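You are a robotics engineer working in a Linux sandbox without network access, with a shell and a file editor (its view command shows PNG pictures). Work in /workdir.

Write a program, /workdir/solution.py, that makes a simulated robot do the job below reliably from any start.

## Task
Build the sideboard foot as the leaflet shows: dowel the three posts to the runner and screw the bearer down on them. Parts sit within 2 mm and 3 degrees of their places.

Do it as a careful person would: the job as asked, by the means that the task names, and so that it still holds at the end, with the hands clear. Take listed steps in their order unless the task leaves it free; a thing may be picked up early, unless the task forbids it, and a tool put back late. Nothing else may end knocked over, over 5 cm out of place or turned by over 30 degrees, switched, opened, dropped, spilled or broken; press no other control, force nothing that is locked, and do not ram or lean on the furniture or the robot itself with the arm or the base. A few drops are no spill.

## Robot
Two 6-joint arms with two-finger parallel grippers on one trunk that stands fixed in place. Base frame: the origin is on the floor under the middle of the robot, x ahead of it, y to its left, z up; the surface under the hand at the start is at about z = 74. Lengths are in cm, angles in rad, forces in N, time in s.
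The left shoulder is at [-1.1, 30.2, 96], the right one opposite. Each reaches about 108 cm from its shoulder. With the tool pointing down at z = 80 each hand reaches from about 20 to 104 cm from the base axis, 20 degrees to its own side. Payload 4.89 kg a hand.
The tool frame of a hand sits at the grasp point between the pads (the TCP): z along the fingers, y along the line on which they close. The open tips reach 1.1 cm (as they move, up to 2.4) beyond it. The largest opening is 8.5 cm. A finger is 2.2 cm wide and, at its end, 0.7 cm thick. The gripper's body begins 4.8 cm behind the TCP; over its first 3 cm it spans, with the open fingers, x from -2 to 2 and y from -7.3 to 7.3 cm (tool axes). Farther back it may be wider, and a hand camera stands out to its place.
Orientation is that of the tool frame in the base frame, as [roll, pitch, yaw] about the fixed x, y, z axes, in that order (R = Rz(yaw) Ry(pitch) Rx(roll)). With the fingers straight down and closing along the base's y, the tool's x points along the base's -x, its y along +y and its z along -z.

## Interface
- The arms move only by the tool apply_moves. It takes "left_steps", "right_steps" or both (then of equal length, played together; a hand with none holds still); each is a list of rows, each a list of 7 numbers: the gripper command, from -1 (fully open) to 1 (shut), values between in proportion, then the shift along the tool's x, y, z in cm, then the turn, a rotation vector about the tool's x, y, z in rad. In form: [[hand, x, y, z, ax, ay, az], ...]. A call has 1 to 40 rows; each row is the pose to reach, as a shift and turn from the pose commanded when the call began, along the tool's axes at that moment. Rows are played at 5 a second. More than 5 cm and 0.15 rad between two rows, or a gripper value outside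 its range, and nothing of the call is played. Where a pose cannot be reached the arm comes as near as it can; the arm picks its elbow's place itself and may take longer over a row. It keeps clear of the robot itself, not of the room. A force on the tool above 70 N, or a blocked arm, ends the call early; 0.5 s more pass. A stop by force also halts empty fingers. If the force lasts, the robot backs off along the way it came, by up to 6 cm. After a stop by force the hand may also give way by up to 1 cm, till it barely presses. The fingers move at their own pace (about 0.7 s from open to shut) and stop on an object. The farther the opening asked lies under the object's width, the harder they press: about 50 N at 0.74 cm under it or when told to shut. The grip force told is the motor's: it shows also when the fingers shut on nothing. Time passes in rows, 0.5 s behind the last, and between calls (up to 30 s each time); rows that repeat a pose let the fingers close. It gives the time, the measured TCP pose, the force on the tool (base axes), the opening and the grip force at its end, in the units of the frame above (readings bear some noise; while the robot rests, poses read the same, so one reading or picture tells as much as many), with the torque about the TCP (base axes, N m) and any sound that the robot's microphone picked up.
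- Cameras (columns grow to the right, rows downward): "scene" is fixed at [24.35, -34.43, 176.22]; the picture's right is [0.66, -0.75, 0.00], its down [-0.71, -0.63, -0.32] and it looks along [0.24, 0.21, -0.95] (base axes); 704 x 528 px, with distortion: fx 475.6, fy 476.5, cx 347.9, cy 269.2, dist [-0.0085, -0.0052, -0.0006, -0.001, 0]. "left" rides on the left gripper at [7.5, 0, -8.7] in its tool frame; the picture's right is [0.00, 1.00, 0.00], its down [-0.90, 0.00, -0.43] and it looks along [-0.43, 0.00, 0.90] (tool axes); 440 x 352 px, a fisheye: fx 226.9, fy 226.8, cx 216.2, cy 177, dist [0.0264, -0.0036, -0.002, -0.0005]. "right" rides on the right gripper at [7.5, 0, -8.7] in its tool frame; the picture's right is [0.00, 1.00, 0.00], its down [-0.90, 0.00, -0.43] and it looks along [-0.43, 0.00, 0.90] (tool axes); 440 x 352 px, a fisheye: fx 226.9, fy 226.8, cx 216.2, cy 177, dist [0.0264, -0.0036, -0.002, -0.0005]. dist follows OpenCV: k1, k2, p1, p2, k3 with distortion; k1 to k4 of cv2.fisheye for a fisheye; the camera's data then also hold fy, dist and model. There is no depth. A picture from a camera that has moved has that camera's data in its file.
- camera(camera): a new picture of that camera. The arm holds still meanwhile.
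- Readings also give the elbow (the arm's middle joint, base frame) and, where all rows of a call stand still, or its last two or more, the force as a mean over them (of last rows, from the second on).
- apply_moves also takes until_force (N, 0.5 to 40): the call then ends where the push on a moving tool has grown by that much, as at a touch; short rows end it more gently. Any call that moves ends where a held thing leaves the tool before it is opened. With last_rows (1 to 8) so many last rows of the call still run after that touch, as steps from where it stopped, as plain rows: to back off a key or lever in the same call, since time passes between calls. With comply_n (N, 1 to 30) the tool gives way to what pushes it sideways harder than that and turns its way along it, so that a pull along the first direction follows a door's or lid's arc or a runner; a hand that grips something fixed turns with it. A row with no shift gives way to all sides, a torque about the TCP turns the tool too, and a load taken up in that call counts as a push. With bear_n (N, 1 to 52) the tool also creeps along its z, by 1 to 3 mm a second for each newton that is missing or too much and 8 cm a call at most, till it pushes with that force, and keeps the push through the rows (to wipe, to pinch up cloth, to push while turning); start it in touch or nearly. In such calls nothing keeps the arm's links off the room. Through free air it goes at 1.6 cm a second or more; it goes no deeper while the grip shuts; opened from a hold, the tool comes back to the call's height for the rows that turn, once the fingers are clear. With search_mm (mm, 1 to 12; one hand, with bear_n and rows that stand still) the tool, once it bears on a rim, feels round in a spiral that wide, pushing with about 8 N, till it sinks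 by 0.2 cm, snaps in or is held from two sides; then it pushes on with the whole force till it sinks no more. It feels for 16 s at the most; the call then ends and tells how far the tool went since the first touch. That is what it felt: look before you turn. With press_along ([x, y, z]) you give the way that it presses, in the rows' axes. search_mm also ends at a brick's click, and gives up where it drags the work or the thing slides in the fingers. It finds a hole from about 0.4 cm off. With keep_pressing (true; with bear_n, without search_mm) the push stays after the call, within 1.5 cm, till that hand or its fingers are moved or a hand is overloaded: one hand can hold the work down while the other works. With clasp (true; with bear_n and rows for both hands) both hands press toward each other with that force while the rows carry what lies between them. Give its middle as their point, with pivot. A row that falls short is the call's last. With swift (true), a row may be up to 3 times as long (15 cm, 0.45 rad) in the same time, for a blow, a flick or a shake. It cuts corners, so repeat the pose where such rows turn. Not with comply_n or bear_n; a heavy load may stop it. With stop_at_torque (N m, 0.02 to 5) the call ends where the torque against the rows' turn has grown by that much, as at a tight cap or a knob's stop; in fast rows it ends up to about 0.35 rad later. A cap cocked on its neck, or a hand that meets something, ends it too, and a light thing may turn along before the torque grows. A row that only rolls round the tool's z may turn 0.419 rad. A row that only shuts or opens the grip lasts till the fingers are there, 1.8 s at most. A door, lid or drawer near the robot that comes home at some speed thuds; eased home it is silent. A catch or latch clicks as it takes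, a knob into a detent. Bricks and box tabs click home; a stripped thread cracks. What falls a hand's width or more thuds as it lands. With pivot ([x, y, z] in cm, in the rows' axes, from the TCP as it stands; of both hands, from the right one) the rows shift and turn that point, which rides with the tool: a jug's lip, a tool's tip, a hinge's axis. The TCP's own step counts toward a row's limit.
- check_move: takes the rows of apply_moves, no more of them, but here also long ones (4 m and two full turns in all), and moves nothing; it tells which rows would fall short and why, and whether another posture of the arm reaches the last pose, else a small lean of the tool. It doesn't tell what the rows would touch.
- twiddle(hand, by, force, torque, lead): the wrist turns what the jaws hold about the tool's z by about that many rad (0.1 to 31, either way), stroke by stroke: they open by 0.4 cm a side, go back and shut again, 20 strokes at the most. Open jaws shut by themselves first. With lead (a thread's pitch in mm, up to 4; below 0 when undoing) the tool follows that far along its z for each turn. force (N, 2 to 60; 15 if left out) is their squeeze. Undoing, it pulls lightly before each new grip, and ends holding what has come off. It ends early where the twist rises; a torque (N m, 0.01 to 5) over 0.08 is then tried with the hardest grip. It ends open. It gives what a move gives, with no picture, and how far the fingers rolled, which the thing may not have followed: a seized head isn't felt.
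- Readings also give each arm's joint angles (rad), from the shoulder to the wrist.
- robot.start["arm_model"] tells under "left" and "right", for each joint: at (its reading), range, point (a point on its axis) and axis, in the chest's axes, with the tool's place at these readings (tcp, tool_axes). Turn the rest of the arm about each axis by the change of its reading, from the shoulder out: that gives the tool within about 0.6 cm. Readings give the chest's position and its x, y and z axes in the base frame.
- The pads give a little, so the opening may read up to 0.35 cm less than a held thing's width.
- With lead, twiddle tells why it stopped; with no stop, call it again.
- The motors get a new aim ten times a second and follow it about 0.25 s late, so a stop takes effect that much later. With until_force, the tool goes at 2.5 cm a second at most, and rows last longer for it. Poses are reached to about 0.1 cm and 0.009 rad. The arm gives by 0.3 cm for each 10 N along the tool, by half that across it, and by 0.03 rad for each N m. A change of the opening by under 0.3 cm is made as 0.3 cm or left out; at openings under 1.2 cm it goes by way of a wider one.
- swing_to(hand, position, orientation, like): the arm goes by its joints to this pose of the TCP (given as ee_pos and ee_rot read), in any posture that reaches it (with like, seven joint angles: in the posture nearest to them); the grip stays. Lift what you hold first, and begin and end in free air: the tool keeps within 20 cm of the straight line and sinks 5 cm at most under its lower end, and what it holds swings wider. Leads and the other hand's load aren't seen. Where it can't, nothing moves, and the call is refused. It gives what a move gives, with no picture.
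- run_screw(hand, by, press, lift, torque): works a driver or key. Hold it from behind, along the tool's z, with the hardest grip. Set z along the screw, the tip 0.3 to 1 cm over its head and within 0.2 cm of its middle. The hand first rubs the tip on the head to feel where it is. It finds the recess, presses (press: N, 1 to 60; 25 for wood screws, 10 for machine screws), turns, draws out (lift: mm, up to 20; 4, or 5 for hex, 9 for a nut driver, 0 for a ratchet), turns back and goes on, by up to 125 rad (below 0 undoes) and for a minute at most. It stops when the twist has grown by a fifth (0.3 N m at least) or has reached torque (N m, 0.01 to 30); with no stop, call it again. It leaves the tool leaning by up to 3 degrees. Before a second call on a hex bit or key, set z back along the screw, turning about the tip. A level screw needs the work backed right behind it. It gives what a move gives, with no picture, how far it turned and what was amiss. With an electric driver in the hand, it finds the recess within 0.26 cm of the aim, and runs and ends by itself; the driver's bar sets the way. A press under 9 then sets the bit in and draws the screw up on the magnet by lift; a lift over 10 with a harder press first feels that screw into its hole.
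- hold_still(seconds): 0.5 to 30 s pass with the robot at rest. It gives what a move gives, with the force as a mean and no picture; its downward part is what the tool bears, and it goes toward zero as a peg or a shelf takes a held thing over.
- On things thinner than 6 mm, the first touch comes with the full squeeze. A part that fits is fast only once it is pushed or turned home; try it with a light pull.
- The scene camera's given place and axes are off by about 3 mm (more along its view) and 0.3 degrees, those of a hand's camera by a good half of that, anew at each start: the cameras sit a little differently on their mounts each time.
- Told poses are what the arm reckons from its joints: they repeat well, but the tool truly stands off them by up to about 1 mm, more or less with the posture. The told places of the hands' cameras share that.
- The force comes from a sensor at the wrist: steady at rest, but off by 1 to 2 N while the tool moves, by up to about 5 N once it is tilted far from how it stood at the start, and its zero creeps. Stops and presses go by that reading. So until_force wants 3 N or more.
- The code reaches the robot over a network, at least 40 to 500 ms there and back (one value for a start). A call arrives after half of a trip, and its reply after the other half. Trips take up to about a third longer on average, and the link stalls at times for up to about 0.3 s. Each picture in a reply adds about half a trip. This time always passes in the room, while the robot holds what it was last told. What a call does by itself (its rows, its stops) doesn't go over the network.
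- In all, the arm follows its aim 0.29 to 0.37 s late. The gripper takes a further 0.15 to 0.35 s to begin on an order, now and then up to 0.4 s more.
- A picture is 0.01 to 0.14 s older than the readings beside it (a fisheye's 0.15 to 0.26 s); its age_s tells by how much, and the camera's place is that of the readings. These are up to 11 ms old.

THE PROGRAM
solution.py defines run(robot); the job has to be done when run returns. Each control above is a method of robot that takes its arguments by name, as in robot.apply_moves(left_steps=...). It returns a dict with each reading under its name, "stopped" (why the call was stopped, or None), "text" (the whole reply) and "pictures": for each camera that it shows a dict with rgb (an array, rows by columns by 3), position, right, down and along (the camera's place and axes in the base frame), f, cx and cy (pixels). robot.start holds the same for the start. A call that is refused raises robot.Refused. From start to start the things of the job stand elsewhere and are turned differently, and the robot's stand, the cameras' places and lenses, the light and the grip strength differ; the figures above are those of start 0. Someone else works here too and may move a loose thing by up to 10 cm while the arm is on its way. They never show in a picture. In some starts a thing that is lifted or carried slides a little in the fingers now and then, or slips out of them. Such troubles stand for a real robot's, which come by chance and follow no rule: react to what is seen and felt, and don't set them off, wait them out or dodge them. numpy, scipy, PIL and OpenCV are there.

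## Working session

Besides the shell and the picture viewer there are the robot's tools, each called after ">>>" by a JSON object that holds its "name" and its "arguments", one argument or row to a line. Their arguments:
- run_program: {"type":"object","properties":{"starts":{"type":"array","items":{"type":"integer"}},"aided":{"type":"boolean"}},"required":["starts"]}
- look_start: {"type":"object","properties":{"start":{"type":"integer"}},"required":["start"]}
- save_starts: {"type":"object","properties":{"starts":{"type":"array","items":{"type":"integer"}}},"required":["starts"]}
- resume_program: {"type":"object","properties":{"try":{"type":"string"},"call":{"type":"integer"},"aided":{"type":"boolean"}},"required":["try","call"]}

Start 0 reads:
t: 0.0
left_ee_pos: [55.91, -3.66, 107.17]
left_ee_rot: [-3.141, 0.0, -3.141]
left_ft_force: [0.0, 0.0, 0.0]
left_ft_torque: [0.0, 0.0, 0.0]
left_width: 8.52
left_grip_force: 0.1
left_joint angles: [0.543, 0.419, 0.0, 1.241, 1.66, 1.571, 0.543]
left_elbow: [20.41, 32.49, 134.79]
right_ee_pos: [51.06, -58.93, 108.7]
right_ee_rot: [3.141, 0.0, -3.14]
right_ft_force: [0.0, 0.0, 0.0]
right_ft_torque: [0.0, 0.0, 0.0]
right_width: 8.52
right_grip_force: 0.1
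right_joint angles: [-0.642, -0.061, 0.0, 1.773, 1.714, 1.571, -0.642]
right_elbow: [4.39, -39.88, 138.39]
chest position: [0.0, -0.01, 96.0]
chest axes: [[1.0, 0.0004, 0.0], [-0.0004, 1.0, 0.0], [0.0, 0.0, 1.0]]
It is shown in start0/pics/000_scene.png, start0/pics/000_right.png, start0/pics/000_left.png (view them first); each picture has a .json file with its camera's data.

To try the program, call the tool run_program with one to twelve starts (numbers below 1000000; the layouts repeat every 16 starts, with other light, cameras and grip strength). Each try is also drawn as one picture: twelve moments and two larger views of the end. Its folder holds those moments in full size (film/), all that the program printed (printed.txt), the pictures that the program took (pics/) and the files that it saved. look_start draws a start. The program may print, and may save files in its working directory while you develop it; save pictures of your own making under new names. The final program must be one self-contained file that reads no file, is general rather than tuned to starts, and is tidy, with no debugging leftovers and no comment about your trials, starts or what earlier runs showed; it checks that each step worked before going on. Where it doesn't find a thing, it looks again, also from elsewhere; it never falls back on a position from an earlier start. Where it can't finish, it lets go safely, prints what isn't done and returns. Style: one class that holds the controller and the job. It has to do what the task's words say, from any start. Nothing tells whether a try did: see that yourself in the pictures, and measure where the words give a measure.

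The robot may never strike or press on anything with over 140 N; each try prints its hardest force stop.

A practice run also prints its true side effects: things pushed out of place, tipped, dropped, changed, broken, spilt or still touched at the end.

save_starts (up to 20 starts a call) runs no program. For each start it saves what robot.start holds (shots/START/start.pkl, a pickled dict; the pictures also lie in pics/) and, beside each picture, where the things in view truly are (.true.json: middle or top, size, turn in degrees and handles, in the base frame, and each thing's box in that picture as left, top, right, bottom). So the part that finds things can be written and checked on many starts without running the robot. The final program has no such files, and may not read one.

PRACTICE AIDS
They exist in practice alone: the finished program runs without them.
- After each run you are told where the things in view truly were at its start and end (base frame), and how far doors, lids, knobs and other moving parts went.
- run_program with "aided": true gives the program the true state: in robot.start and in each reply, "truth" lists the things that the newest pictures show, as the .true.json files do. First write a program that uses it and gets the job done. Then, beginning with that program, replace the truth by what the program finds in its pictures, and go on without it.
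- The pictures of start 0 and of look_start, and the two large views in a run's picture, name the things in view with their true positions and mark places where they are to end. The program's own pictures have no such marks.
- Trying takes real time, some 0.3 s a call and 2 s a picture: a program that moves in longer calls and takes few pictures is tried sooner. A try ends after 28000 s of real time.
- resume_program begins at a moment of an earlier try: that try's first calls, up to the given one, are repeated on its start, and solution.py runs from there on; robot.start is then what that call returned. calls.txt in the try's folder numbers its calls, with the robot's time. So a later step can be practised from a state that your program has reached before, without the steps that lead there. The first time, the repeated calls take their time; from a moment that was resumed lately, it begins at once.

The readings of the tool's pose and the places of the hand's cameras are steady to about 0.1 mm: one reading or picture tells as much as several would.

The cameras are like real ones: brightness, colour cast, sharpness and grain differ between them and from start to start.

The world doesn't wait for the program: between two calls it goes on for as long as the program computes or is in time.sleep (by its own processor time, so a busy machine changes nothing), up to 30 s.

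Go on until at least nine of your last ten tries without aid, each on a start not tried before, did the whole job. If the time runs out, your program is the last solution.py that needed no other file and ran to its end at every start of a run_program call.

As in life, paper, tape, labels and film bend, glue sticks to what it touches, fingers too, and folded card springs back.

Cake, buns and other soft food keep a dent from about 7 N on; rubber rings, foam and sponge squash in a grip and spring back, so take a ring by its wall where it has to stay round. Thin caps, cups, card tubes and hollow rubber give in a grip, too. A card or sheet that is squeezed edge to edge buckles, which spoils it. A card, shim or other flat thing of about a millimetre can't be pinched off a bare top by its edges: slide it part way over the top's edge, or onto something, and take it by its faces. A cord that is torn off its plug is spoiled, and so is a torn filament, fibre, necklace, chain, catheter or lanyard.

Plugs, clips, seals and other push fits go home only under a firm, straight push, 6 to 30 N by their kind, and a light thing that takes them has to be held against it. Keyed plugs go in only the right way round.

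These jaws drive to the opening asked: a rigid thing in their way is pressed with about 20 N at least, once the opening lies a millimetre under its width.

```bash
cd /workdir; ls -laR . | head -50; cat start0/pics/*.json; nproc; free -g; python3 -V
```

```text
.:
total 16
drwxr-xr-x  4 agent agent 4096 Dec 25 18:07 .
drwxr-xr-x 22 root  root  4096 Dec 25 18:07 ..
drwxr-xr-x  2 agent agent 4096 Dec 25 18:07 pics
drwxr-xr-x  3 agent agent 4096 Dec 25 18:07 start0

./pics:
total 8
drwxr-xr-x 2 agent agent 4096 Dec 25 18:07 .
drwxr-xr-x 4 agent agent 4096 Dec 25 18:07 ..

./start0:
total 12
drwxr-xr-x 3 agent agent 4096 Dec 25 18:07 .
drwxr-xr-x 4 agent agent 4096 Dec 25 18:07 ..
drwxr-xr-x 2 agent agent 4096 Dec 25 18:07 pics

./start0/pics:
total 1032
drwxr-xr-x 2 agent agent   4096 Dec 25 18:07 .
drwxr-xr-x 3 agent agent   4096 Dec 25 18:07 ..
-rw-r--r-- 1 agent agent    271 Jan  1  1970 000_left.json
-rw-r--r-- 1 agent agent 275570 Jan  1  1970 000_left.png
-rw-r--r-- 1 agent agent    272 Jan  1  1970 000_right.json
-rw-r--r-- 1 agent agent 215914 Jan  1  1970 000_right.png
-rw-r--r-- 1 agent agent    275 Jan  1  1970 000_scene.json
-rw-r--r-- 1 agent agent 538547 Jan  1  1970 000_scene.png
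{"position": [48.43, -3.73, 115.9], "right": [-0.0011, 1.0, -0.0016], "down": [0.9024, 0.0016, 0.4309], "along": [0.4309, -0.0009, -0.9024], "f": 226.9, "cx": 216.2, "cy": 177.0, "fy": 226.8, "dist": [0.0264, -0.0036, -0.002, -0.0005], "model": "fisheye", "age_s": 0.251}{"position": [43.59, -58.9, 117.51], "right": [-0.0009, 1.0, -0.0011], "down": [0.9024, 0.0012, 0.4308], "along": [0.4308, -0.0006, -0.9024], "f": 226.9, "cx": 216.2, "cy": 177.0, "fy": 226.8, "dist": [0.0264, -0.0036, -0.002, -0.0005], "model": "fisheye", "age_s": 0.212}{"position": [24.35, -34.43, 176.22], "right": [0.6597, -0.7515, 0.0], "down": [-0.7132, -0.6261, -0.3153], "along": [0.2369, 0.208, -0.949], "f": 475.6, "cx": 347.9, "cy": 269.2, "fy": 476.5, "dist": [-0.0085, -0.0052, -0.0006, -0.001, 0], "model": "radial", "age_s": 0.134}2
               total        used        free      shared  buff/cache   available
Mem:               3           0           3           0           0           3
Swap:              0           0           0
Python 3.13.15
```

View /workdir/start0/pics/000_scene.png

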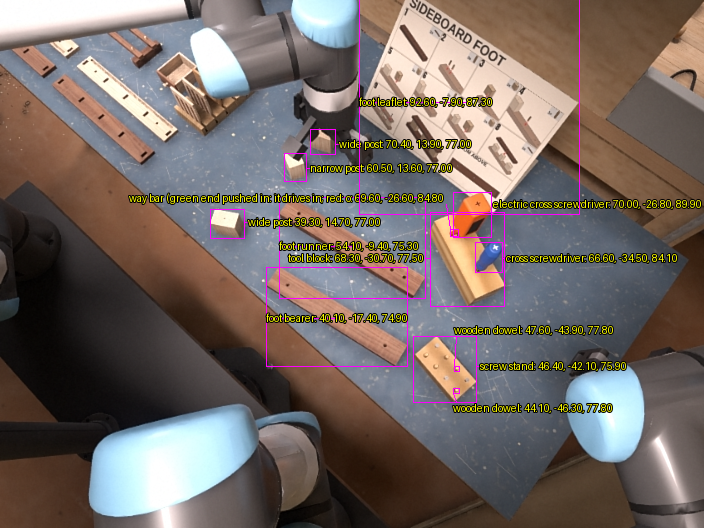

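View /workdir/start0/pics/000_right.png

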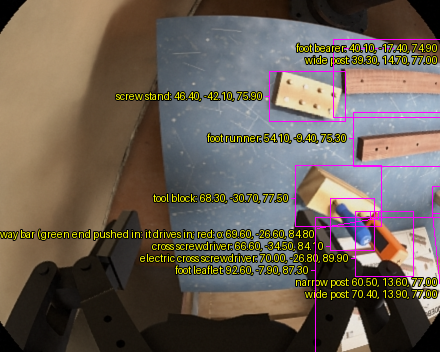

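View /workdir/start0/pics/000_left.png

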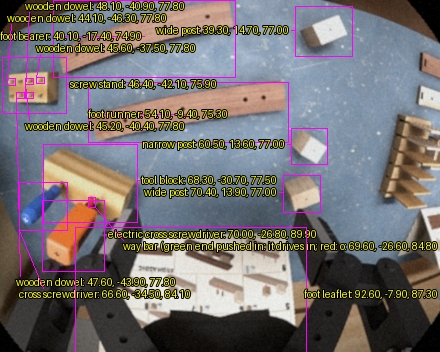

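>>> {"name": "save_starts", "arguments": {
  "starts": [0,1,2,3,4,5,6,7,8,9,10,11,12,13,14,15]
}}

```text
shots/0: start.pkl, pics/000_scene.true.json, pics/000_right.true.json, pics/000_left.true.json
shots/1: start.pkl, pics/000_scene.true.json, pics/000_right.true.json, pics/000_left.true.json
shots/2: start.pkl, pics/000_scene.true.json, pics/000_right.true.json, pics/000_left.true.json
shots/3: start.pkl, pics/000_scene.true.json, pics/000_right.true.json, pics/000_left.true.json
shots/4: start.pkl, pics/000_scene.true.json, pics/000_right.true.json, pics/000_left.true.json
shots/5: start.pkl, pics/000_scene.true.json, pics/000_right.true.json, pics/000_left.true.json
shots/6: start.pkl, pics/000_scene.true.json, pics/000_right.true.json, pics/000_left.true.json
shots/7: start.pkl, pics/000_scene.true.json, pics/000_right.true.json, pics/000_left.true.json
shots/8: start.pkl, pics/000_scene.true.json, pics/000_right.true.json, pics/000_left.true.json
shots/9: start.pkl, pics/000_scene.true.json, pics/000_right.true.json, pics/000_left.true.json
shots/10: start.pkl, pics/000_scene.true.json, pics/000_right.true.json, pics/000_left.true.json
shots/11: start.pkl, pics/000_scene.true.json, pics/000_right.true.json, pics/000_left.true.json
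shots/12: start.pkl, pics/000_scene.true.json, pics/000_right.true.json, pics/000_left.true.json
shots/13: start.pkl, pics/000_scene.true.json, pics/000_right.true.json, pics/000_left.true.json
shots/14: start.pkl, pics/000_scene.true.json, pics/000_right.true.json, pics/000_left.true.json
shots/15: start.pkl, pics/000_scene.true.json, pics/000_right.true.json, pics/000_left.true.json
```

```bash
cd /workdir; ls -R shots/0; cat shots/0/pics/000_scene.true.json; echo; python3 -c "
import pickle
s=pickle.load(open('shots/0/start.pkl','rb'))
for k,v in s.items():
    if k=='pictures':
        for c,p in v.items():
            print(c,{a:(b.shape if a=='rgb' else b) for a,b in p.items()})
    else: print(k,repr(v))
"; pip list 2>/dev/null
```

```text
shots/0:
pics
start.pkl

shots/0/pics:
000_left.json
000_left.png
000_left.true.json
000_right.json
000_right.png
000_right.true.json
000_scene.json
000_scene.png
000_scene.true.json
{"time_s": 0.0, "things": [{"name": "foot runner", "centre": [54.1, -9.4, 75.3], "size": [36.0, 5.0, 2.6], "yaw": -82.0, "tilt": 180, "foot_top_z": [74.0, 76.6], "box": [279, 197, 425, 298]}, {"name": "wide post", "centre": [39.3, 14.7, 77.0], "size": [6.0, 5.6, 3.6], "yaw": -159.0, "tilt": 90, "foot_top_z": [74.0, 80.0], "box": [210, 209, 244, 238]}, {"name": "narrow post", "centre": [60.5, 13.6, 77.0], "size": [6.0, 4.0, 3.6], "yaw": 122.0, "tilt": 90, "foot_top_z": [74.0, 80.0], "box": [284, 153, 306, 181]}, {"name": "wide post", "centre": [70.4, 13.9, 77.0], "size": [6.0, 5.6, 3.6], "yaw": -167.0, "tilt": 90, "foot_top_z": [74.0, 80.0], "box": [310, 129, 335, 154]}, {"name": "foot bearer", "centre": [40.1, -17.4, 74.9], "size": [33.0, 5.0, 1.8], "yaw": -81.0, "tilt": 180, "foot_top_z": [74.0, 75.8], "box": [266, 267, 407, 366]}, {"name": "wooden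 dowel", "centre": [45.6, -37.5, 77.8], "size": [0.8, 0.8, 3.0], "yaw": -99.0, "tilt": 0, "foot_top_z": [76.3, 79.3]}, {"name": "wooden dowel", "centre": [45.2, -40.4, 77.8], "size": [0.8, 0.8, 3.0], "yaw": -99.0, "tilt": 0, "foot_top_z": [76.3, 79.3]}, {"name": "wooden dowel", "centre": [44.1, -46.3, 77.8], "size": [0.8, 0.8, 3.0], "yaw": -99.0, "tilt": 0, "foot_top_z": [76.3, 79.3], "box": [453, 388, 459, 393]}, {"name": "wooden dowel", "centre": [48.1, -40.9, 77.8], "size": [0.8, 0.8, 3.0], "yaw": -99.0, "tilt": 0, "foot_top_z": [76.3, 79.3]}, {"name": "wooden dowel", "centre": [47.6, -43.9, 77.8], "size": [0.8, 0.8, 3.0], "yaw": -99.0, "tilt": 0, "foot_top_z": [76.3, 79.3], "box": [454, 366, 459, 371]}, {"name": "electric cross screwdriver", "centre": [70.0, -26.8, 89.9], "size": [4.2, 4.2, 13.4], "yaw": -115.0, "tilt": 0, "foot_top_z": [83.2, 96.6], "box": [453, 192, 491, 237]}, {"name": "way bar (green end pushed in: it drives in; red: o", "centre": [69.6, -26.6, 84.8], "moves": "slides", "axis": [-0.91, 0.42, -0.01], "now": 0.5, "shut_open": [-0.5, 0.5], "box": [450, 229, 458, 236]}, {"name": "cross screwdriver", "centre": [66.6, -34.5, 84.1], "size": [3.2, 2.8, 19.0], "yaw": -115.0, "tilt": 1, "foot_top_z": [74.6, 93.6], "box": [475, 242, 502, 272]}, {"name": "screw stand", "centre": [46.4, -42.1, 75.9], "size": [12.0, 6.0, 3.9], "yaw": -99.0, "tilt": 0, "foot_top_z": [74.0, 77.9], "box": [413, 336, 476, 402]}, {"name": "tool block", "centre": [68.3, -30.7, 77.5], "size": [19.0, 7.0, 7.0], "yaw": -115.0, "tilt": 0, "foot_top_z": [74.0, 81.0], "box": [430, 212, 504, 306]}, {"name": "foot leaflet", "centre": [92.6, -7.9, 87.3], "size": [42.0, 19.3, 26.5], "yaw": -90.0, "tilt": 0, "foot_top_z": [74.0, 100.5], "box": [359, -4, 579, 214]}]}
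stopped None
text 't: 0.0\nleft_ee_pos: [55.91, -3.66, 107.17]\nleft_ee_rot: [-3.141, 0.0, -3.141]\nleft_ft_force: [0.0, 0.0, 0.0]\nleft_ft_torque: [0.0, 0.0, 0.0]\nleft_width: 8.52\nleft_grip_force: 0.1\nleft_joint angles: [0.543, 0.419, 0.0, 1.241, 1.66, 1.571, 0.543]\nleft_elbow: [20.41, 32.49, 134.79]\nright_ee_pos: [51.06, -58.93, 108.7]\nright_ee_rot: [3.141, 0.0, -3.14]\nright_ft_force: [0.0, 0.0, 0.0]\nright_ft_torque: [0.0, 0.0, 0.0]\nright_width: 8.52\nright_grip_force: 0.1\nright_joint angles: [-0.642, -0.061, 0.0, 1.773, 1.714, 1.571, -0.642]\nright_elbow: [4.39, -39.88, 138.39]\nchest position: [0.0, -0.01, 96.0]\nchest axes: [[1.0, 0.0004, 0.0], [-0.0004, 1.0, 0.0], [0.0, 0.0, 1.0]]'
t 0.0
left_ee_pos [55.91, -3.66, 107.17]
left_ee_rot [-3.141, 0.0, -3.141]
left_ft_force [0.0, 0.0, 0.0]
left_ft_torque [0.0, 0.0, 0.0]
left_width 8.52
left_grip_force 0.1
left_joint angles [0.543, 0.419, 0.0, 1.241, 1.66, 1.571, 0.543]
left_elbow [20.41, 32.49, 134.79]
right_ee_pos [51.06, -58.93, 108.7]
right_ee_rot [3.141, 0.0, -3.14]
right_ft_force [0.0, 0.0, 0.0]
right_ft_torque [0.0, 0.0, 0.0]
right_width 8.52
right_grip_force 0.1
right_joint angles [-0.642, -0.061, 0.0, 1.773, 1.714, 1.571, -0.642]
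right_elbow [4.39, -39.88, 138.39]
chest position [0.0, -0.01, 96.0]
chest axes [[1.0, 0.0004, 0.0], [-0.0004, 1.0, 0.0], [0.0, 0.0, 1.0]]
scene {'position': array([ 24.35, -34.43, 176.22]), 'right': array([ 0.6597, -0.7515,  0.    ]), 'down': array([-0.7132, -0.6261, -0.3153]), 'along': array([ 0.2369,  0.208 , -0.949 ]), 'f': 475.6, 'cx': 347.9, 'cy': 269.2, 'fy': 476.5, 'dist': array([-0.0085, -0.0052, -0.0006, -0.001 ,  0.    ]), 'model': 'radial', 'age_s': 0.134, 'rgb': (528, 704, 3)}
right {'position': array([ 43.59, -58.9 , 117.51]), 'right': array([-9.0e-04,  1.0e+00, -1.1e-03]), 'down': array([0.9024, 0.0012, 0.4308]), 'along': array([ 4.308e-01, -6.000e-04, -9.024e-01]), 'f': 226.9, 'cx': 216.2, 'cy': 177.0, 'fy': 226.8, 'dist': array([ 0.0264, -0.0036, -0.002 , -0.0005]), 'model': 'fisheye', 'age_s': 0.212, 'rgb': (352, 440, 3)}
left {'position': array([ 48.43,  -3.73, 115.9 ]), 'right': array([-0.0011,  1.    , -0.0016]), 'down': array([0.9024, 0.0016, 0.4309]), 'along': array([ 4.309e-01, -9.000e-04, -9.024e-01]), 'f': 226.9, 'cx': 216.2, 'cy': 177.0, 'fy': 226.8, 'dist': array([ 0.0264, -0.0036, -0.002 , -0.0005]), 'model': 'fisheye', 'age_s': 0.251, 'rgb': (352, 440, 3)}
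arm_model {'left': {'at': [0.54227, 0.41801, 0.0, 1.24145, 1.66033, 1.57062, 0.54262], 'range': [[-2.96706, 2.96706], [-1.65806, 1.95477], [0.0, 0.0], [0.03491, 2.86234], [-1.15192, 4.76475], [-2.96706, 2.96706], [-3.05433, 3.05433]], 'point': [[6.0, 42.0, 0.0], [-1.12, 30.18, 0.0], [-1.12, 30.18, 0.0], [20.42, 32.5, 38.84], [53.86, 12.35, 35.37], [47.31, 1.47, 35.37], [55.88, -3.7, 25.38]], 'axis': [[0.0, 0.0, -1.0], [0.5161, 0.8566, 0.0], [0.0, 0.0, 0.0], [0.5161, 0.8566, 0.0], [-0.5161, -0.8566, 0.0], [0.8566, -0.5161, 0.0009], [-0.0007, 0.0006, 1.0]], 'slides': [False, False, False, False, False, False, False], 'tcp': [55.89, -3.71, 11.17], 'tool_axes': [[-1.0, -0.0005, -0.0007], [-0.0005, 1.0, -0.0006], [0.0007, -0.0006, -1.0]]}, 'right': {'at': [-0.64193, -0.06109, 0.0, 1.7736, 1.71322, 1.57062, -0.64246], 'range': [[-2.96706, 2.96706], [-1.65806, 1.95477], [0.0, 0.0], [0.03491, 2.86234], [-1.15192, 4.76475], [-2.96706, 2.96706], [-3.05433, 3.05433]], 'point': [[6.0, -42.0, 0.0], [14.26, -30.95, 0.0], [14.26, -30.95, 0.0], [4.34, -39.88, 42.42], [35.42, -63.12, 36.88], [43.03, -52.95, 36.88], [51.04, -58.94, 26.89]], 'axis': [[0.0, 0.0, 1.0], [0.5988, 0.8009, 0.0], [0.0, 0.0, 0.0], [0.5988, 0.8009, 0.0], [-0.5988, -0.8009, 0.0], [-0.8009, 0.5988, -0.0007], [0.0007, -0.0002, -1.0]], 'slides': [False, False, False, False, False, False, False], 'tcp': [51.05, -58.94, 12.69], 'tool_axes': [[-1.0, -0.0005, -0.0007], [-0.0005, 1.0, -0.0002], [0.0007, -0.0002, -1.0]]}}
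```

```bash
cd /workdir; python3 -c "
import cv2,numpy as np
ims=[cv2.imread(f'shots/{i}/pics/000_scene.png') for i in range(16)]
for k in range(4):
    m=np.vstack([np.hstack(ims[4*k:4*k+2]),np.hstack(ims[4*k+2:4*k+4])])
    cv2.imwrite(f'pics/m{k}.png',m)
im=ims[0][0:220,350:590]
cv2.imwrite('pics/leaf.png',cv2.resize(im,None,fx=5,fy=5,interpolation=cv2.INTER_CUBIC))
print(cv2.__version__, np.__version__)
import scipy; print(scipy.__version__)
"
python3 - <<'E'
import json
for i in range(16):
    seen={}
    print('--',i)
    for c in ['scene','left','right']:
        for t in json.load(open(f'/workdir/shots/{i}/pics/000_{c}.true.json'))['things']:
            k=(t['name'],tuple(t['centre']))
            if k not in seen:
                seen[k]=1
                print('  ',t['name'][:28],t['centre'],t.get('size'),t.get('yaw'),t.get('tilt'),t.get('now',''),t.get('axis',''))
E
```

```text
4.12.0 2.3.5
1.16.1
-- 0
   foot runner [54.1, -9.4, 75.3] [36.0, 5.0, 2.6] -82.0 180  
   wide post [39.3, 14.7, 77.0] [6.0, 5.6, 3.6] -159.0 90  
   narrow post [60.5, 13.6, 77.0] [6.0, 4.0, 3.6] 122.0 90  
   wide post [70.4, 13.9, 77.0] [6.0, 5.6, 3.6] -167.0 90  
   foot bearer [40.1, -17.4, 74.9] [33.0, 5.0, 1.8] -81.0 180  
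   wooden dowel [45.6, -37.5, 77.8] [0.8, 0.8, 3.0] -99.0 0  
   wooden dowel [45.2, -40.4, 77.8] [0.8, 0.8, 3.0] -99.0 0  
   wooden dowel [44.1, -46.3, 77.8] [0.8, 0.8, 3.0] -99.0 0  
   wooden dowel [48.1, -40.9, 77.8] [0.8, 0.8, 3.0] -99.0 0  
   wooden dowel [47.6, -43.9, 77.8] [0.8, 0.8, 3.0] -99.0 0  
   electric cross screwdriver [70.0, -26.8, 89.9] [4.2, 4.2, 13.4] -115.0 0  
   way bar (green end pushed in [69.6, -26.6, 84.8] None None None 0.5 [-0.91, 0.42, -0.01]
   cross screwdriver [66.6, -34.5, 84.1] [3.2, 2.8, 19.0] -115.0 1  
   screw stand [46.4, -42.1, 75.9] [12.0, 6.0, 3.9] -99.0 0  
   tool block [68.3, -30.7, 77.5] [19.0, 7.0, 7.0] -115.0 0  
   foot leaflet [92.6, -7.9, 87.3] [42.0, 19.3, 26.5] -90.0 0  
-- 1
   foot runner [52.6, -7.9, 75.3] [36.0, 5.0, 2.6] -74.0 180  
   wide post [51.7, 26.5, 77.0] [6.0, 5.6, 3.6] 177.0 90  
   narrow post [38.1, 18.8, 77.0] [6.0, 4.0, 3.6] 166.0 90  
   wide post [59.7, 20.8, 77.0] [6.0, 5.6, 3.6] -172.0 90  
   foot bearer [39.7, -5.2, 74.9] [33.0, 5.0, 1.8] -93.0 180  
   wooden dowel [34.3, -30.1, 77.8] [0.8, 0.8, 3.0] -97.0 0  
   wooden dowel [33.9, -33.1, 77.8] [0.8, 0.8, 3.0] -97.0 0  
   wood screw [33.6, -36.1, 76.6] [0.8, 0.8, 4.3] -97.0 1  
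   wooden dowel [33.2, -39.0, 77.8] [0.8, 0.8, 3.0] -97.0 0  
   wood screw [37.3, -30.5, 76.6] [0.8, 0.8, 4.3] -97.0 1  
   wooden dowel [36.9, -33.4, 77.8] [0.8, 0.8, 3.0] -97.0 0  
   wooden dowel [36.5, -36.4, 77.8] [0.8, 0.8, 3.0] -97.0 0  
   wood screw [36.2, -39.4, 76.6] [0.8, 0.8, 4.3] -97.0 1  
   electric cross screwdriver [58.3, -37.5, 89.9] [4.2, 4.2, 13.4] -127.0 0  
   cross screwdriver [53.3, -44.2, 84.1] [3.2, 2.8, 19.0] -127.0 1  
   way bar (green end pushed in [57.9, -37.2, 84.8] None None None 0.5 [-0.79, 0.61, -0.01]
-- 2
   foot runner [54.4, -9.3, 75.3] [36.0, 5.0, 2.6] -78.0 180  
   wide post [42.5, 16.7, 77.0] [6.0, 5.6, 3.6] 173.0 90  
   narrow post [36.2, 13.7, 77.0] [6.0, 4.0, 3.6] 161.0 90  
   wide post [57.2, 14.2, 77.0] [6.0, 5.6, 3.6] 144.0 90  
   foot bearer [41.0, -8.0, 74.9] [33.0, 5.0, 1.8] -79.0 180  
   wooden dowel [40.4, -34.2, 77.8] [0.8, 0.8, 3.0] -126.0 0  
   wooden dowel [38.7, -36.7, 77.8] [0.8, 0.8, 3.0] -126.0 0  
   wood screw [36.9, -39.1, 76.6] [0.8, 0.8, 4.3] -126.0 1  
   wooden dowel [35.1, -41.5, 77.8] [0.8, 0.8, 3.0] -126.0 0  
   wood screw [42.9, -36.0, 76.6] [0.8, 0.8, 4.3] -126.0 1  
   wooden dowel [41.1, -38.4, 77.8] [0.8, 0.8, 3.0] -126.0 0  
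   wooden dowel [39.3, -40.9, 77.8] [0.8, 0.8, 3.0] -126.0 0  
   wood screw [37.6, -43.3, 76.6] [0.8, 0.8, 4.3] -126.0 1  
   electric cross screwdriver [62.0, -36.4, 89.9] [4.2, 4.2, 13.4] -124.0 0  
   cross screwdriver [57.4, -43.4, 84.1] [3.2, 2.8, 19.0] -124.0 1  
   way bar (green end pushed in [61.6, -36.2, 84.8] None None None 0.5 [-0.83, 0.56, -0.01]
-- 3
   foot runner [43.1, -3.6, 75.3] [36.0, 5.0, 2.6] -92.0 180  
   wide post [33.5, 26.8, 77.0] [6.0, 5.6, 3.6] 158.0 90  
   narrow post [53.0, 19.1, 77.0] [6.0, 4.0, 3.6] 120.0 90  
   wide post [52.3, 28.2, 77.0] [6.0, 5.6, 3.6] 158.0 90  
   foot bearer [31.3, -10.3, 74.9] [33.0, 5.0, 1.8] -78.0 180  
   wooden dowel [32.3, -31.8, 77.8] [0.8, 0.8, 3.0] -72.0 0  
   wooden dowel [33.2, -34.7, 77.8] [0.8, 0.8, 3.0] -72.0 0  
   wood screw [34.2, -37.5, 76.6] [0.8, 0.8, 4.3] -72.0 1  
   wooden dowel [35.1, -40.4, 77.8] [0.8, 0.8, 3.0] -72.0 0  
   wood screw [35.1, -30.9, 76.6] [0.8, 0.8, 4.3] -72.0 1  
   wooden dowel [36.0, -33.7, 77.8] [0.8, 0.8, 3.0] -72.0 0  
   wooden dowel [37.0, -36.6, 77.8] [0.8, 0.8, 3.0] -72.0 0  
   wood screw [38.0, -39.4, 76.6] [0.8, 0.8, 4.3] -72.0 1  
   cross screwdriver [49.2, -45.2, 84.1] [3.2, 2.8, 19.0] -83.0 1  
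   electric cross screwdriver [48.0, -36.9, 89.9] [4.2, 4.2, 13.4] -83.0 0  
   way bar (green end pushed in [47.5, -36.9, 84.8] None None None 0.5 [-0.99, -0.13, -0.01]
-- 4
   foot runner [46.2, -6.7, 75.3] [36.0, 5.0, 2.6] -103.0 180  
   wide post [40.2, 26.0, 77.0] [6.0, 5.6, 3.6] 147.0 90  
   narrow post [30.0, 14.4, 77.0] [6.0, 4.0, 3.6] 133.0 90  
   wide post [62.8, 15.2, 77.0] [6.0, 5.6, 3.6] 167.0 90  
   foot bearer [27.5, -17.3, 74.9] [33.0, 5.0, 1.8] -92.0 180  
   wooden dowel [39.5, -32.5, 77.8] [0.8, 0.8, 3.0] -62.0 0  
   wooden dowel [40.9, -35.2, 77.8] [0.8, 0.8, 3.0] -62.0 0  
   wood screw [42.4, -37.8, 76.6] [0.8, 0.8, 4.3] -62.0 1  
   wooden dowel [43.7, -40.5, 77.8] [0.8, 0.8, 3.0] -62.0 0  
   wood screw [42.2, -31.1, 76.6] [0.8, 0.8, 4.3] -62.0 1  
   wooden dowel [43.6, -33.8, 77.8] [0.8, 0.8, 3.0] -62.0 0  
   wooden dowel [45.0, -36.4, 77.8] [0.8, 0.8, 3.0] -62.0 0  
   wood screw [46.4, -39.1, 76.6] [0.8, 0.8, 4.3] -62.0 1  
   cross screwdriver [61.1, -33.7, 84.1] [3.2, 2.8, 19.0] -101.0 1  
   electric cross screwdriver [62.5, -25.4, 89.9] [4.2, 4.2, 13.4] -101.0 0  
   way bar (green end pushed in [62.1, -25.4, 84.8] None None None 0.5 [-0.98, 0.18, -0.01]
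-- 5
   foot runner [49.8, -6.0, 75.3] [36.0, 5.0, 2.6] -94.0 180  
   wide post [42.8, 24.5, 77.0] [6.0, 5.6, 3.6] 179.0 90  
   narrow post [56.9, 23.7, 77.0] [6.0, 4.0, 3.6] -178.0 90  
   wide post [67.6, 11.7, 77.0] [6.0, 5.6, 3.6] 158.0 90  
   foot bearer [37.3, -2.6, 74.9] [33.0, 5.0, 1.8] -79.0 180  
   wooden dowel [33.8, -32.1, 77.8] [0.8, 0.8, 3.0] -85.0 0  
   wooden dowel [34.1, -35.1, 77.8] [0.8, 0.8, 3.0] -85.0 0  
   wood screw [34.4, -38.1, 76.6] [0.8, 0.8, 4.3] -85.0 1  
   wooden dowel [34.6, -41.1, 77.8] [0.8, 0.8, 3.0] -85.0 0  
   wood screw [36.9, -31.9, 76.6] [0.8, 0.8, 4.3] -85.0 1  
   wooden dowel [37.1, -34.9, 77.8] [0.8, 0.8, 3.0] -85.0 0  
   wooden dowel [37.3, -37.8, 77.8] [0.8, 0.8, 3.0] -85.0 0  
   wood screw [37.6, -40.8, 76.6] [0.8, 0.8, 4.3] -85.0 1  
   cross screwdriver [50.3, -44.4, 84.1] [3.2, 2.8, 19.0] -114.0 1  
   electric cross screwdriver [53.7, -36.7, 89.9] [4.2, 4.2, 13.4] -114.0 0  
   way bar (green end pushed in [53.3, -36.5, 84.8] None None None 0.5 [-0.91, 0.41, -0.01]
-- 6
   foot runner [49.5, -1.3, 75.3] [36.0, 5.0, 2.6] -87.0 180  
   wide post [30.9, 25.4, 77.0] [6.0, 5.6, 3.6] -166.0 90  
   narrow post [41.7, 15.8, 77.0] [6.0, 4.0, 3.6] 145.0 90  
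   wide post [56.5, 22.8, 77.0] [6.0, 5.6, 3.6] -152.0 90  
   foot bearer [29.8, -4.4, 74.9] [33.0, 5.0, 1.8] -84.0 180  
   wooden dowel [36.8, -28.1, 77.8] [0.8, 0.8, 3.0] -121.0 0  
   wooden dowel [35.2, -30.7, 77.8] [0.8, 0.8, 3.0] -121.0 0  
   wood screw [33.7, -33.3, 76.6] [0.8, 0.8, 4.3] -121.0 1  
   wooden dowel [32.1, -35.8, 77.8] [0.8, 0.8, 3.0] -121.0 0  
   wood screw [39.4, -29.7, 76.6] [0.8, 0.8, 4.3] -121.0 1  
   wooden dowel [37.8, -32.2, 77.8] [0.8, 0.8, 3.0] -121.0 0  
   wooden dowel [36.3, -34.8, 77.8] [0.8, 0.8, 3.0] -121.0 0  
   wood screw [34.7, -37.4, 76.6] [0.8, 0.8, 4.3] -121.0 1  
   cross screwdriver [62.0, -35.3, 84.1] [3.2, 2.8, 19.0] -81.0 1  
   foot leaflet [76.5, 5.7, 87.3] [42.0, 19.3, 26.5] -89.0 0  
   electric cross screwdriver [60.5, -27.0, 89.9] [4.2, 4.2, 13.4] -81.0 0  
-- 7
   foot runner [47.6, -8.2, 75.3] [36.0, 5.0, 2.6] -75.0 180  
   wide post [34.4, 21.4, 77.0] [6.0, 5.6, 3.6] -168.0 90  
   narrow post [43.9, 14.4, 77.0] [6.0, 4.0, 3.6] 174.0 90  
   wide post [50.7, 24.5, 77.0] [6.0, 5.6, 3.6] 170.0 90  
   foot bearer [33.5, -1.7, 74.9] [33.0, 5.0, 1.8] -83.0 180  
   wooden dowel [32.5, -25.8, 77.8] [0.8, 0.8, 3.0] -97.0 0  
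   wooden dowel [32.2, -28.8, 77.8] [0.8, 0.8, 3.0] -97.0 0  
   wood screw [31.9, -31.8, 76.6] [0.8, 0.8, 4.3] -97.0 1  
   wooden dowel [31.5, -34.7, 77.8] [0.8, 0.8, 3.0] -97.0 0  
   wood screw [35.5, -26.2, 76.6] [0.8, 0.8, 4.3] -97.0 1  
   wooden dowel [35.2, -29.1, 77.8] [0.8, 0.8, 3.0] -97.0 0  
   wooden dowel [34.8, -32.1, 77.8] [0.8, 0.8, 3.0] -97.0 0  
   wood screw [34.5, -35.1, 76.6] [0.8, 0.8, 4.3] -97.0 1  
   electric cross screwdriver [44.5, -34.6, 89.9] [4.2, 4.2, 13.4] -73.0 0  
   cross screwdriver [47.1, -42.6, 84.1] [3.2, 2.8, 19.0] -73.0 1  
   way bar (green end pushed in [44.1, -34.8, 84.8] None None None 0.5 [-0.96, -0.3, -0.01]
-- 8
   foot runner [47.9, -4.4, 75.3] [36.0, 5.0, 2.6] -89.0 180  
   wide post [32.7, 19.2, 77.0] [6.0, 5.6, 3.6] -172.0 90  
   narrow post [47.1, 21.4, 77.0] [6.0, 4.0, 3.6] 156.0 90  
   wide post [39.6, 17.6, 77.0] [6.0, 5.6, 3.6] 169.0 90  
   foot bearer [31.6, -5.7, 74.9] [33.0, 5.0, 1.8] -86.0 180  
   wooden dowel [37.3, -31.3, 77.8] [0.8, 0.8, 3.0] -82.0 0  
   wooden dowel [37.7, -34.3, 77.8] [0.8, 0.8, 3.0] -82.0 0  
   wood screw [38.1, -37.3, 76.6] [0.8, 0.8, 4.3] -82.0 1  
   wooden dowel [38.5, -40.2, 77.8] [0.8, 0.8, 3.0] -82.0 0  
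   wood screw [40.3, -30.9, 76.6] [0.8, 0.8, 4.3] -82.0 1  
   wooden dowel [40.7, -33.9, 77.8] [0.8, 0.8, 3.0] -82.0 0  
   wooden dowel [41.1, -36.8, 77.8] [0.8, 0.8, 3.0] -82.0 0  
   wood screw [41.5, -39.8, 76.6] [0.8, 0.8, 4.3] -82.0 1  
   foot leaflet [78.6, 1.4, 87.3] [42.0, 19.3, 26.5] -84.0 0  
   cross screwdriver [59.9, -28.0, 84.1] [3.2, 2.8, 19.0] -76.0 1  
   electric cross screwdriver [57.7, -19.9, 89.9] [4.2, 4.2, 13.4] -76.0 0  
-- 9
   foot runner [42.9, -5.2, 75.3] [36.0, 5.0, 2.6] -90.0 180  
   wide post [40.7, 17.4, 77.0] [6.0, 5.6, 3.6] 167.0 90  
   narrow post [33.6, 18.7, 77.0] [6.0, 4.0, 3.6] 146.0 90  
   wide post [49.9, 27.1, 77.0] [6.0, 5.6, 3.6] 173.0 90  
   foot bearer [31.5, -1.7, 74.9] [33.0, 5.0, 1.8] -86.0 180  
   wooden dowel [35.3, -26.9, 77.8] [0.8, 0.8, 3.0] -88.0 0  
   wooden dowel [35.4, -29.9, 77.8] [0.8, 0.8, 3.0] -88.0 0  
   wood screw [35.5, -32.9, 76.6] [0.8, 0.8, 4.3] -88.0 1  
   wooden dowel [35.5, -35.9, 77.8] [0.8, 0.8, 3.0] -88.0 0  
   wood screw [38.3, -26.9, 76.6] [0.8, 0.8, 4.3] -88.0 1  
   wooden dowel [38.4, -29.8, 77.8] [0.8, 0.8, 3.0] -88.0 0  
   wooden dowel [38.5, -32.8, 77.8] [0.8, 0.8, 3.0] -88.0 0  
   wood screw [38.6, -35.8, 76.6] [0.8, 0.8, 4.3] -88.0 1  
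   cross screwdriver [59.0, -39.1, 84.1] [3.2, 2.8, 19.0] -75.0 1  
   electric cross screwdriver [56.8, -31.0, 89.9] [4.2, 4.2, 13.4] -75.0 0  
   way bar (green end pushed in [56.3, -31.2, 84.8] None None None 0.5 [-0.97, -0.26, -0.01]
-- 10
   foot runner [47.8, -1.4, 75.3] [36.0, 5.0, 2.6] -91.0 180  
   wide post [36.8, 26.7, 77.0] [6.0, 5.6, 3.6] 151.0 90  
   narrow post [50.4, 25.3, 77.0] [6.0, 4.0, 3.6] 122.0 90  
   wide post [59.4, 12.4, 77.0] [6.0, 5.6, 3.6] 148.0 90  
   foot bearer [33.4, 0.6, 74.9] [33.0, 5.0, 1.8] -114.0 180  
   wooden dowel [37.2, -21.0, 77.8] [0.8, 0.8, 3.0] -91.0 0  
   wooden dowel [37.2, -24.0, 77.8] [0.8, 0.8, 3.0] -91.0 0  
   wood screw [37.2, -27.0, 76.6] [0.8, 0.8, 4.3] -91.0 1  
   wooden dowel [37.1, -30.0, 77.8] [0.8, 0.8, 3.0] -91.0 0  
   wood screw [40.2, -21.0, 76.6] [0.8, 0.8, 4.3] -91.0 1  
   wooden dowel [40.2, -24.0, 77.8] [0.8, 0.8, 3.0] -91.0 0  
   wooden dowel [40.1, -27.0, 77.8] [0.8, 0.8, 3.0] -91.0 0  
   wood screw [40.2, -30.0, 76.6] [0.8, 0.8, 4.3] -91.0 1  
   cross screwdriver [62.6, -35.7, 84.1] [3.2, 2.8, 19.0] -95.0 1  
   electric cross screwdriver [63.2, -27.4, 89.9] [4.2, 4.2, 13.4] -95.0 0  
   way bar (green end pushed in [62.8, -27.3, 84.8] None None None 0.5 [-1.0, 0.09, -0.01]
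-- 11
   foot runner [43.6, -7.1, 75.3] [36.0, 5.0, 2.6] -89.0 180  
   wide post [28.9, 25.5, 77.0] [6.0, 5.6, 3.6] -156.0 90  
   narrow post [47.4, 24.4, 77.0] [6.0, 4.0, 3.6] 137.0 90  
   wide post [54.8, 14.4, 77.0] [6.0, 5.6, 3.6] 164.0 90  
   foot bearer [27.5, -6.0, 74.9] [33.0, 5.0, 1.8] -90.0 180  
   wooden dowel [30.9, -33.4, 77.8] [0.8, 0.8, 3.0] -63.0 0  
   wooden dowel [32.3, -36.1, 77.8] [0.8, 0.8, 3.0] -63.0 0  
   wood screw [33.7, -38.8, 76.6] [0.8, 0.8, 4.3] -63.0 1  
   wooden dowel [34.9, -41.5, 77.8] [0.8, 0.8, 3.0] -63.0 0  
   wood screw [33.7, -32.1, 76.6] [0.8, 0.8, 4.3] -63.0 1  
   wooden dowel [34.9, -34.8, 77.8] [0.8, 0.8, 3.0] -63.0 0  
   wooden dowel [36.3, -37.4, 77.8] [0.8, 0.8, 3.0] -63.0 0  
   wood screw [37.7, -40.1, 76.6] [0.8, 0.8, 4.3] -63.0 1  
   cross screwdriver [57.7, -38.6, 84.1] [3.2, 2.8, 19.0] -90.0 1  
   foot leaflet [77.7, 4.8, 87.3] [42.0, 19.3, 26.5] -78.0 0  
   electric cross screwdriver [57.6, -30.2, 89.9] [4.2, 4.2, 13.4] -90.0 0  
-- 12
   foot runner [56.1, -17.6, 75.3] [36.0, 5.0, 2.6] -100.0 180  
   wide post [46.5, 15.3, 77.0] [6.0, 5.6, 3.6] -177.0 90  
   narrow post [54.4, 18.5, 77.0] [6.0, 4.0, 3.6] 138.0 90  
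   wide post [62.3, 11.7, 77.0] [6.0, 5.6, 3.6] 175.0 90  
   foot bearer [41.4, -10.1, 74.9] [33.0, 5.0, 1.8] -74.0 180  
   wooden dowel [44.9, -43.2, 77.8] [0.8, 0.8, 3.0] -122.0 0  
   wooden dowel [43.3, -45.8, 77.8] [0.8, 0.8, 3.0] -122.0 0  
   wood screw [41.7, -48.4, 76.6] [0.8, 0.8, 4.3] -122.0 1  
   wooden dowel [40.1, -50.9, 77.8] [0.8, 0.8, 3.0] -122.0 0  
   wooden dowel [45.8, -47.3, 77.8] [0.8, 0.8, 3.0] -122.0 0  
   wooden dowel [44.2, -49.9, 77.8] [0.8, 0.8, 3.0] -122.0 0  
   wood screw [42.7, -52.5, 76.6] [0.8, 0.8, 4.3] -122.0 1  
   cross screwdriver [70.5, -46.7, 84.1] [3.2, 2.8, 19.0] -85.0 1  
   electric cross screwdriver [69.6, -38.4, 89.9] [4.2, 4.2, 13.4] -85.0 0  
   screw stand [43.8, -47.8, 75.9] [12.0, 6.0, 3.9] -122.0 0  
   way bar (green end pushed in [69.2, -38.4, 84.8] None None None 0.5 [-1.0, -0.1, -0.01]
-- 13
   foot runner [54.6, -14.4, 75.3] [36.0, 5.0, 2.6] -72.0 180  
   wide post [40.3, 16.0, 77.0] [6.0, 5.6, 3.6] 179.0 90  
   narrow post [47.9, 14.4, 77.0] [6.0, 4.0, 3.6] 131.0 90  
   wide post [70.2, 13.4, 77.0] [6.0, 5.6, 3.6] 154.0 90  
   foot bearer [38.9, -9.7, 74.9] [33.0, 5.0, 1.8] -80.0 180  
   wooden dowel [32.7, -36.3, 77.8] [0.8, 0.8, 3.0] -94.0 0  
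   wooden dowel [32.5, -39.3, 77.8] [0.8, 0.8, 3.0] -94.0 0  
   wood screw [32.3, -42.3, 76.6] [0.8, 0.8, 4.3] -94.0 1  
   wooden dowel [32.0, -45.2, 77.8] [0.8, 0.8, 3.0] -94.0 0  
   wood screw [35.7, -36.5, 76.6] [0.8, 0.8, 4.3] -94.0 1  
   wooden dowel [35.4, -39.4, 77.8] [0.8, 0.8, 3.0] -94.0 0  
   wooden dowel [35.2, -42.4, 77.8] [0.8, 0.8, 3.0] -94.0 0  
   wood screw [35.1, -45.4, 76.6] [0.8, 0.8, 4.3] -94.0 1  
   electric cross screwdriver [55.7, -42.8, 89.9] [4.2, 4.2, 13.4] -65.0 0  
   way bar (green end pushed in [55.3, -43.0, 84.8] None None None 0.5 [-0.91, -0.42, -0.01]
   cross screwdriver [59.3, -50.4, 84.1] [3.2, 2.8, 19.0] -65.0 1  
-- 14
   foot runner [44.9, -7.3, 75.3] [36.0, 5.0, 2.6] -87.0 180  
   wide post [33.3, 26.1, 77.0] [6.0, 5.6, 3.6] 147.0 90  
   narrow post [42.2, 17.1, 77.0] [6.0, 4.0, 3.6] 136.0 90  
   wide post [57.2, 16.0, 77.0] [6.0, 5.6, 3.6] 142.0 90  
   foot bearer [35.0, -11.4, 74.9] [33.0, 5.0, 1.8] -93.0 180  
   wooden dowel [28.8, -34.3, 77.8] [0.8, 0.8, 3.0] -67.0 0  
   wooden dowel [30.0, -37.1, 77.8] [0.8, 0.8, 3.0] -67.0 0  
   wood screw [31.2, -39.8, 76.6] [0.8, 0.8, 4.3] -67.0 1  
   wooden dowel [32.4, -42.6, 77.8] [0.8, 0.8, 3.0] -67.0 0  
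   wood screw [31.6, -33.1, 76.6] [0.8, 0.8, 4.3] -67.0 1  
   wooden dowel [32.7, -35.9, 77.8] [0.8, 0.8, 3.0] -67.0 0  
   wooden dowel [33.9, -38.6, 77.8] [0.8, 0.8, 3.0] -67.0 0  
   wood screw [35.2, -41.4, 76.6] [0.8, 0.8, 4.3] -67.0 1  
   cross screwdriver [55.8, -43.0, 84.1] [3.2, 2.8, 19.0] -104.0 1  
   electric cross screwdriver [57.7, -34.9, 89.9] [4.2, 4.2, 13.4] -104.0 0  
   way bar (green end pushed in [57.3, -34.8, 84.8] None None None 0.5 [-0.97, 0.24, -0.01]
-- 15
   foot runner [50.9, -6.4, 75.3] [36.0, 5.0, 2.6] -92.0 180  
   wide post [36.6, 23.7, 77.0] [6.0, 5.6, 3.6] -170.0 90  
   narrow post [53.4, 26.3, 77.0] [6.0, 4.0, 3.6] 168.0 90  
   wide post [59.9, 17.5, 77.0] [6.0, 5.6, 3.6] 153.0 90  
   foot bearer [32.3, -4.8, 74.9] [33.0, 5.0, 1.8] -108.0 180  
   wooden dowel [32.3, -27.3, 77.8] [0.8, 0.8, 3.0] -74.0 0  
   wooden dowel [33.1, -30.2, 77.8] [0.8, 0.8, 3.0] -74.0 0  
   wood screw [34.0, -33.1, 76.6] [0.8, 0.8, 4.3] -74.0 1  
   wooden dowel [34.8, -35.9, 77.8] [0.8, 0.8, 3.0] -74.0 0  
   wood screw [35.2, -26.4, 76.6] [0.8, 0.8, 4.3] -74.0 1  
   wooden dowel [36.0, -29.3, 77.8] [0.8, 0.8, 3.0] -74.0 0  
   wooden dowel [36.9, -32.2, 77.8] [0.8, 0.8, 3.0] -74.0 0  
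   wood screw [37.7, -35.1, 76.6] [0.8, 0.8, 4.3] -74.0 1  
   electric cross screwdriver [54.2, -35.1, 89.9] [4.2, 4.2, 13.4] -80.0 0  
   cross screwdriver [55.8, -43.3, 84.1] [3.2, 2.8, 19.0] -80.0 1  
   way bar (green end pushed in [53.7, -35.2, 84.8] None None None 0.5 [-0.98, -0.17, -0.01]
```

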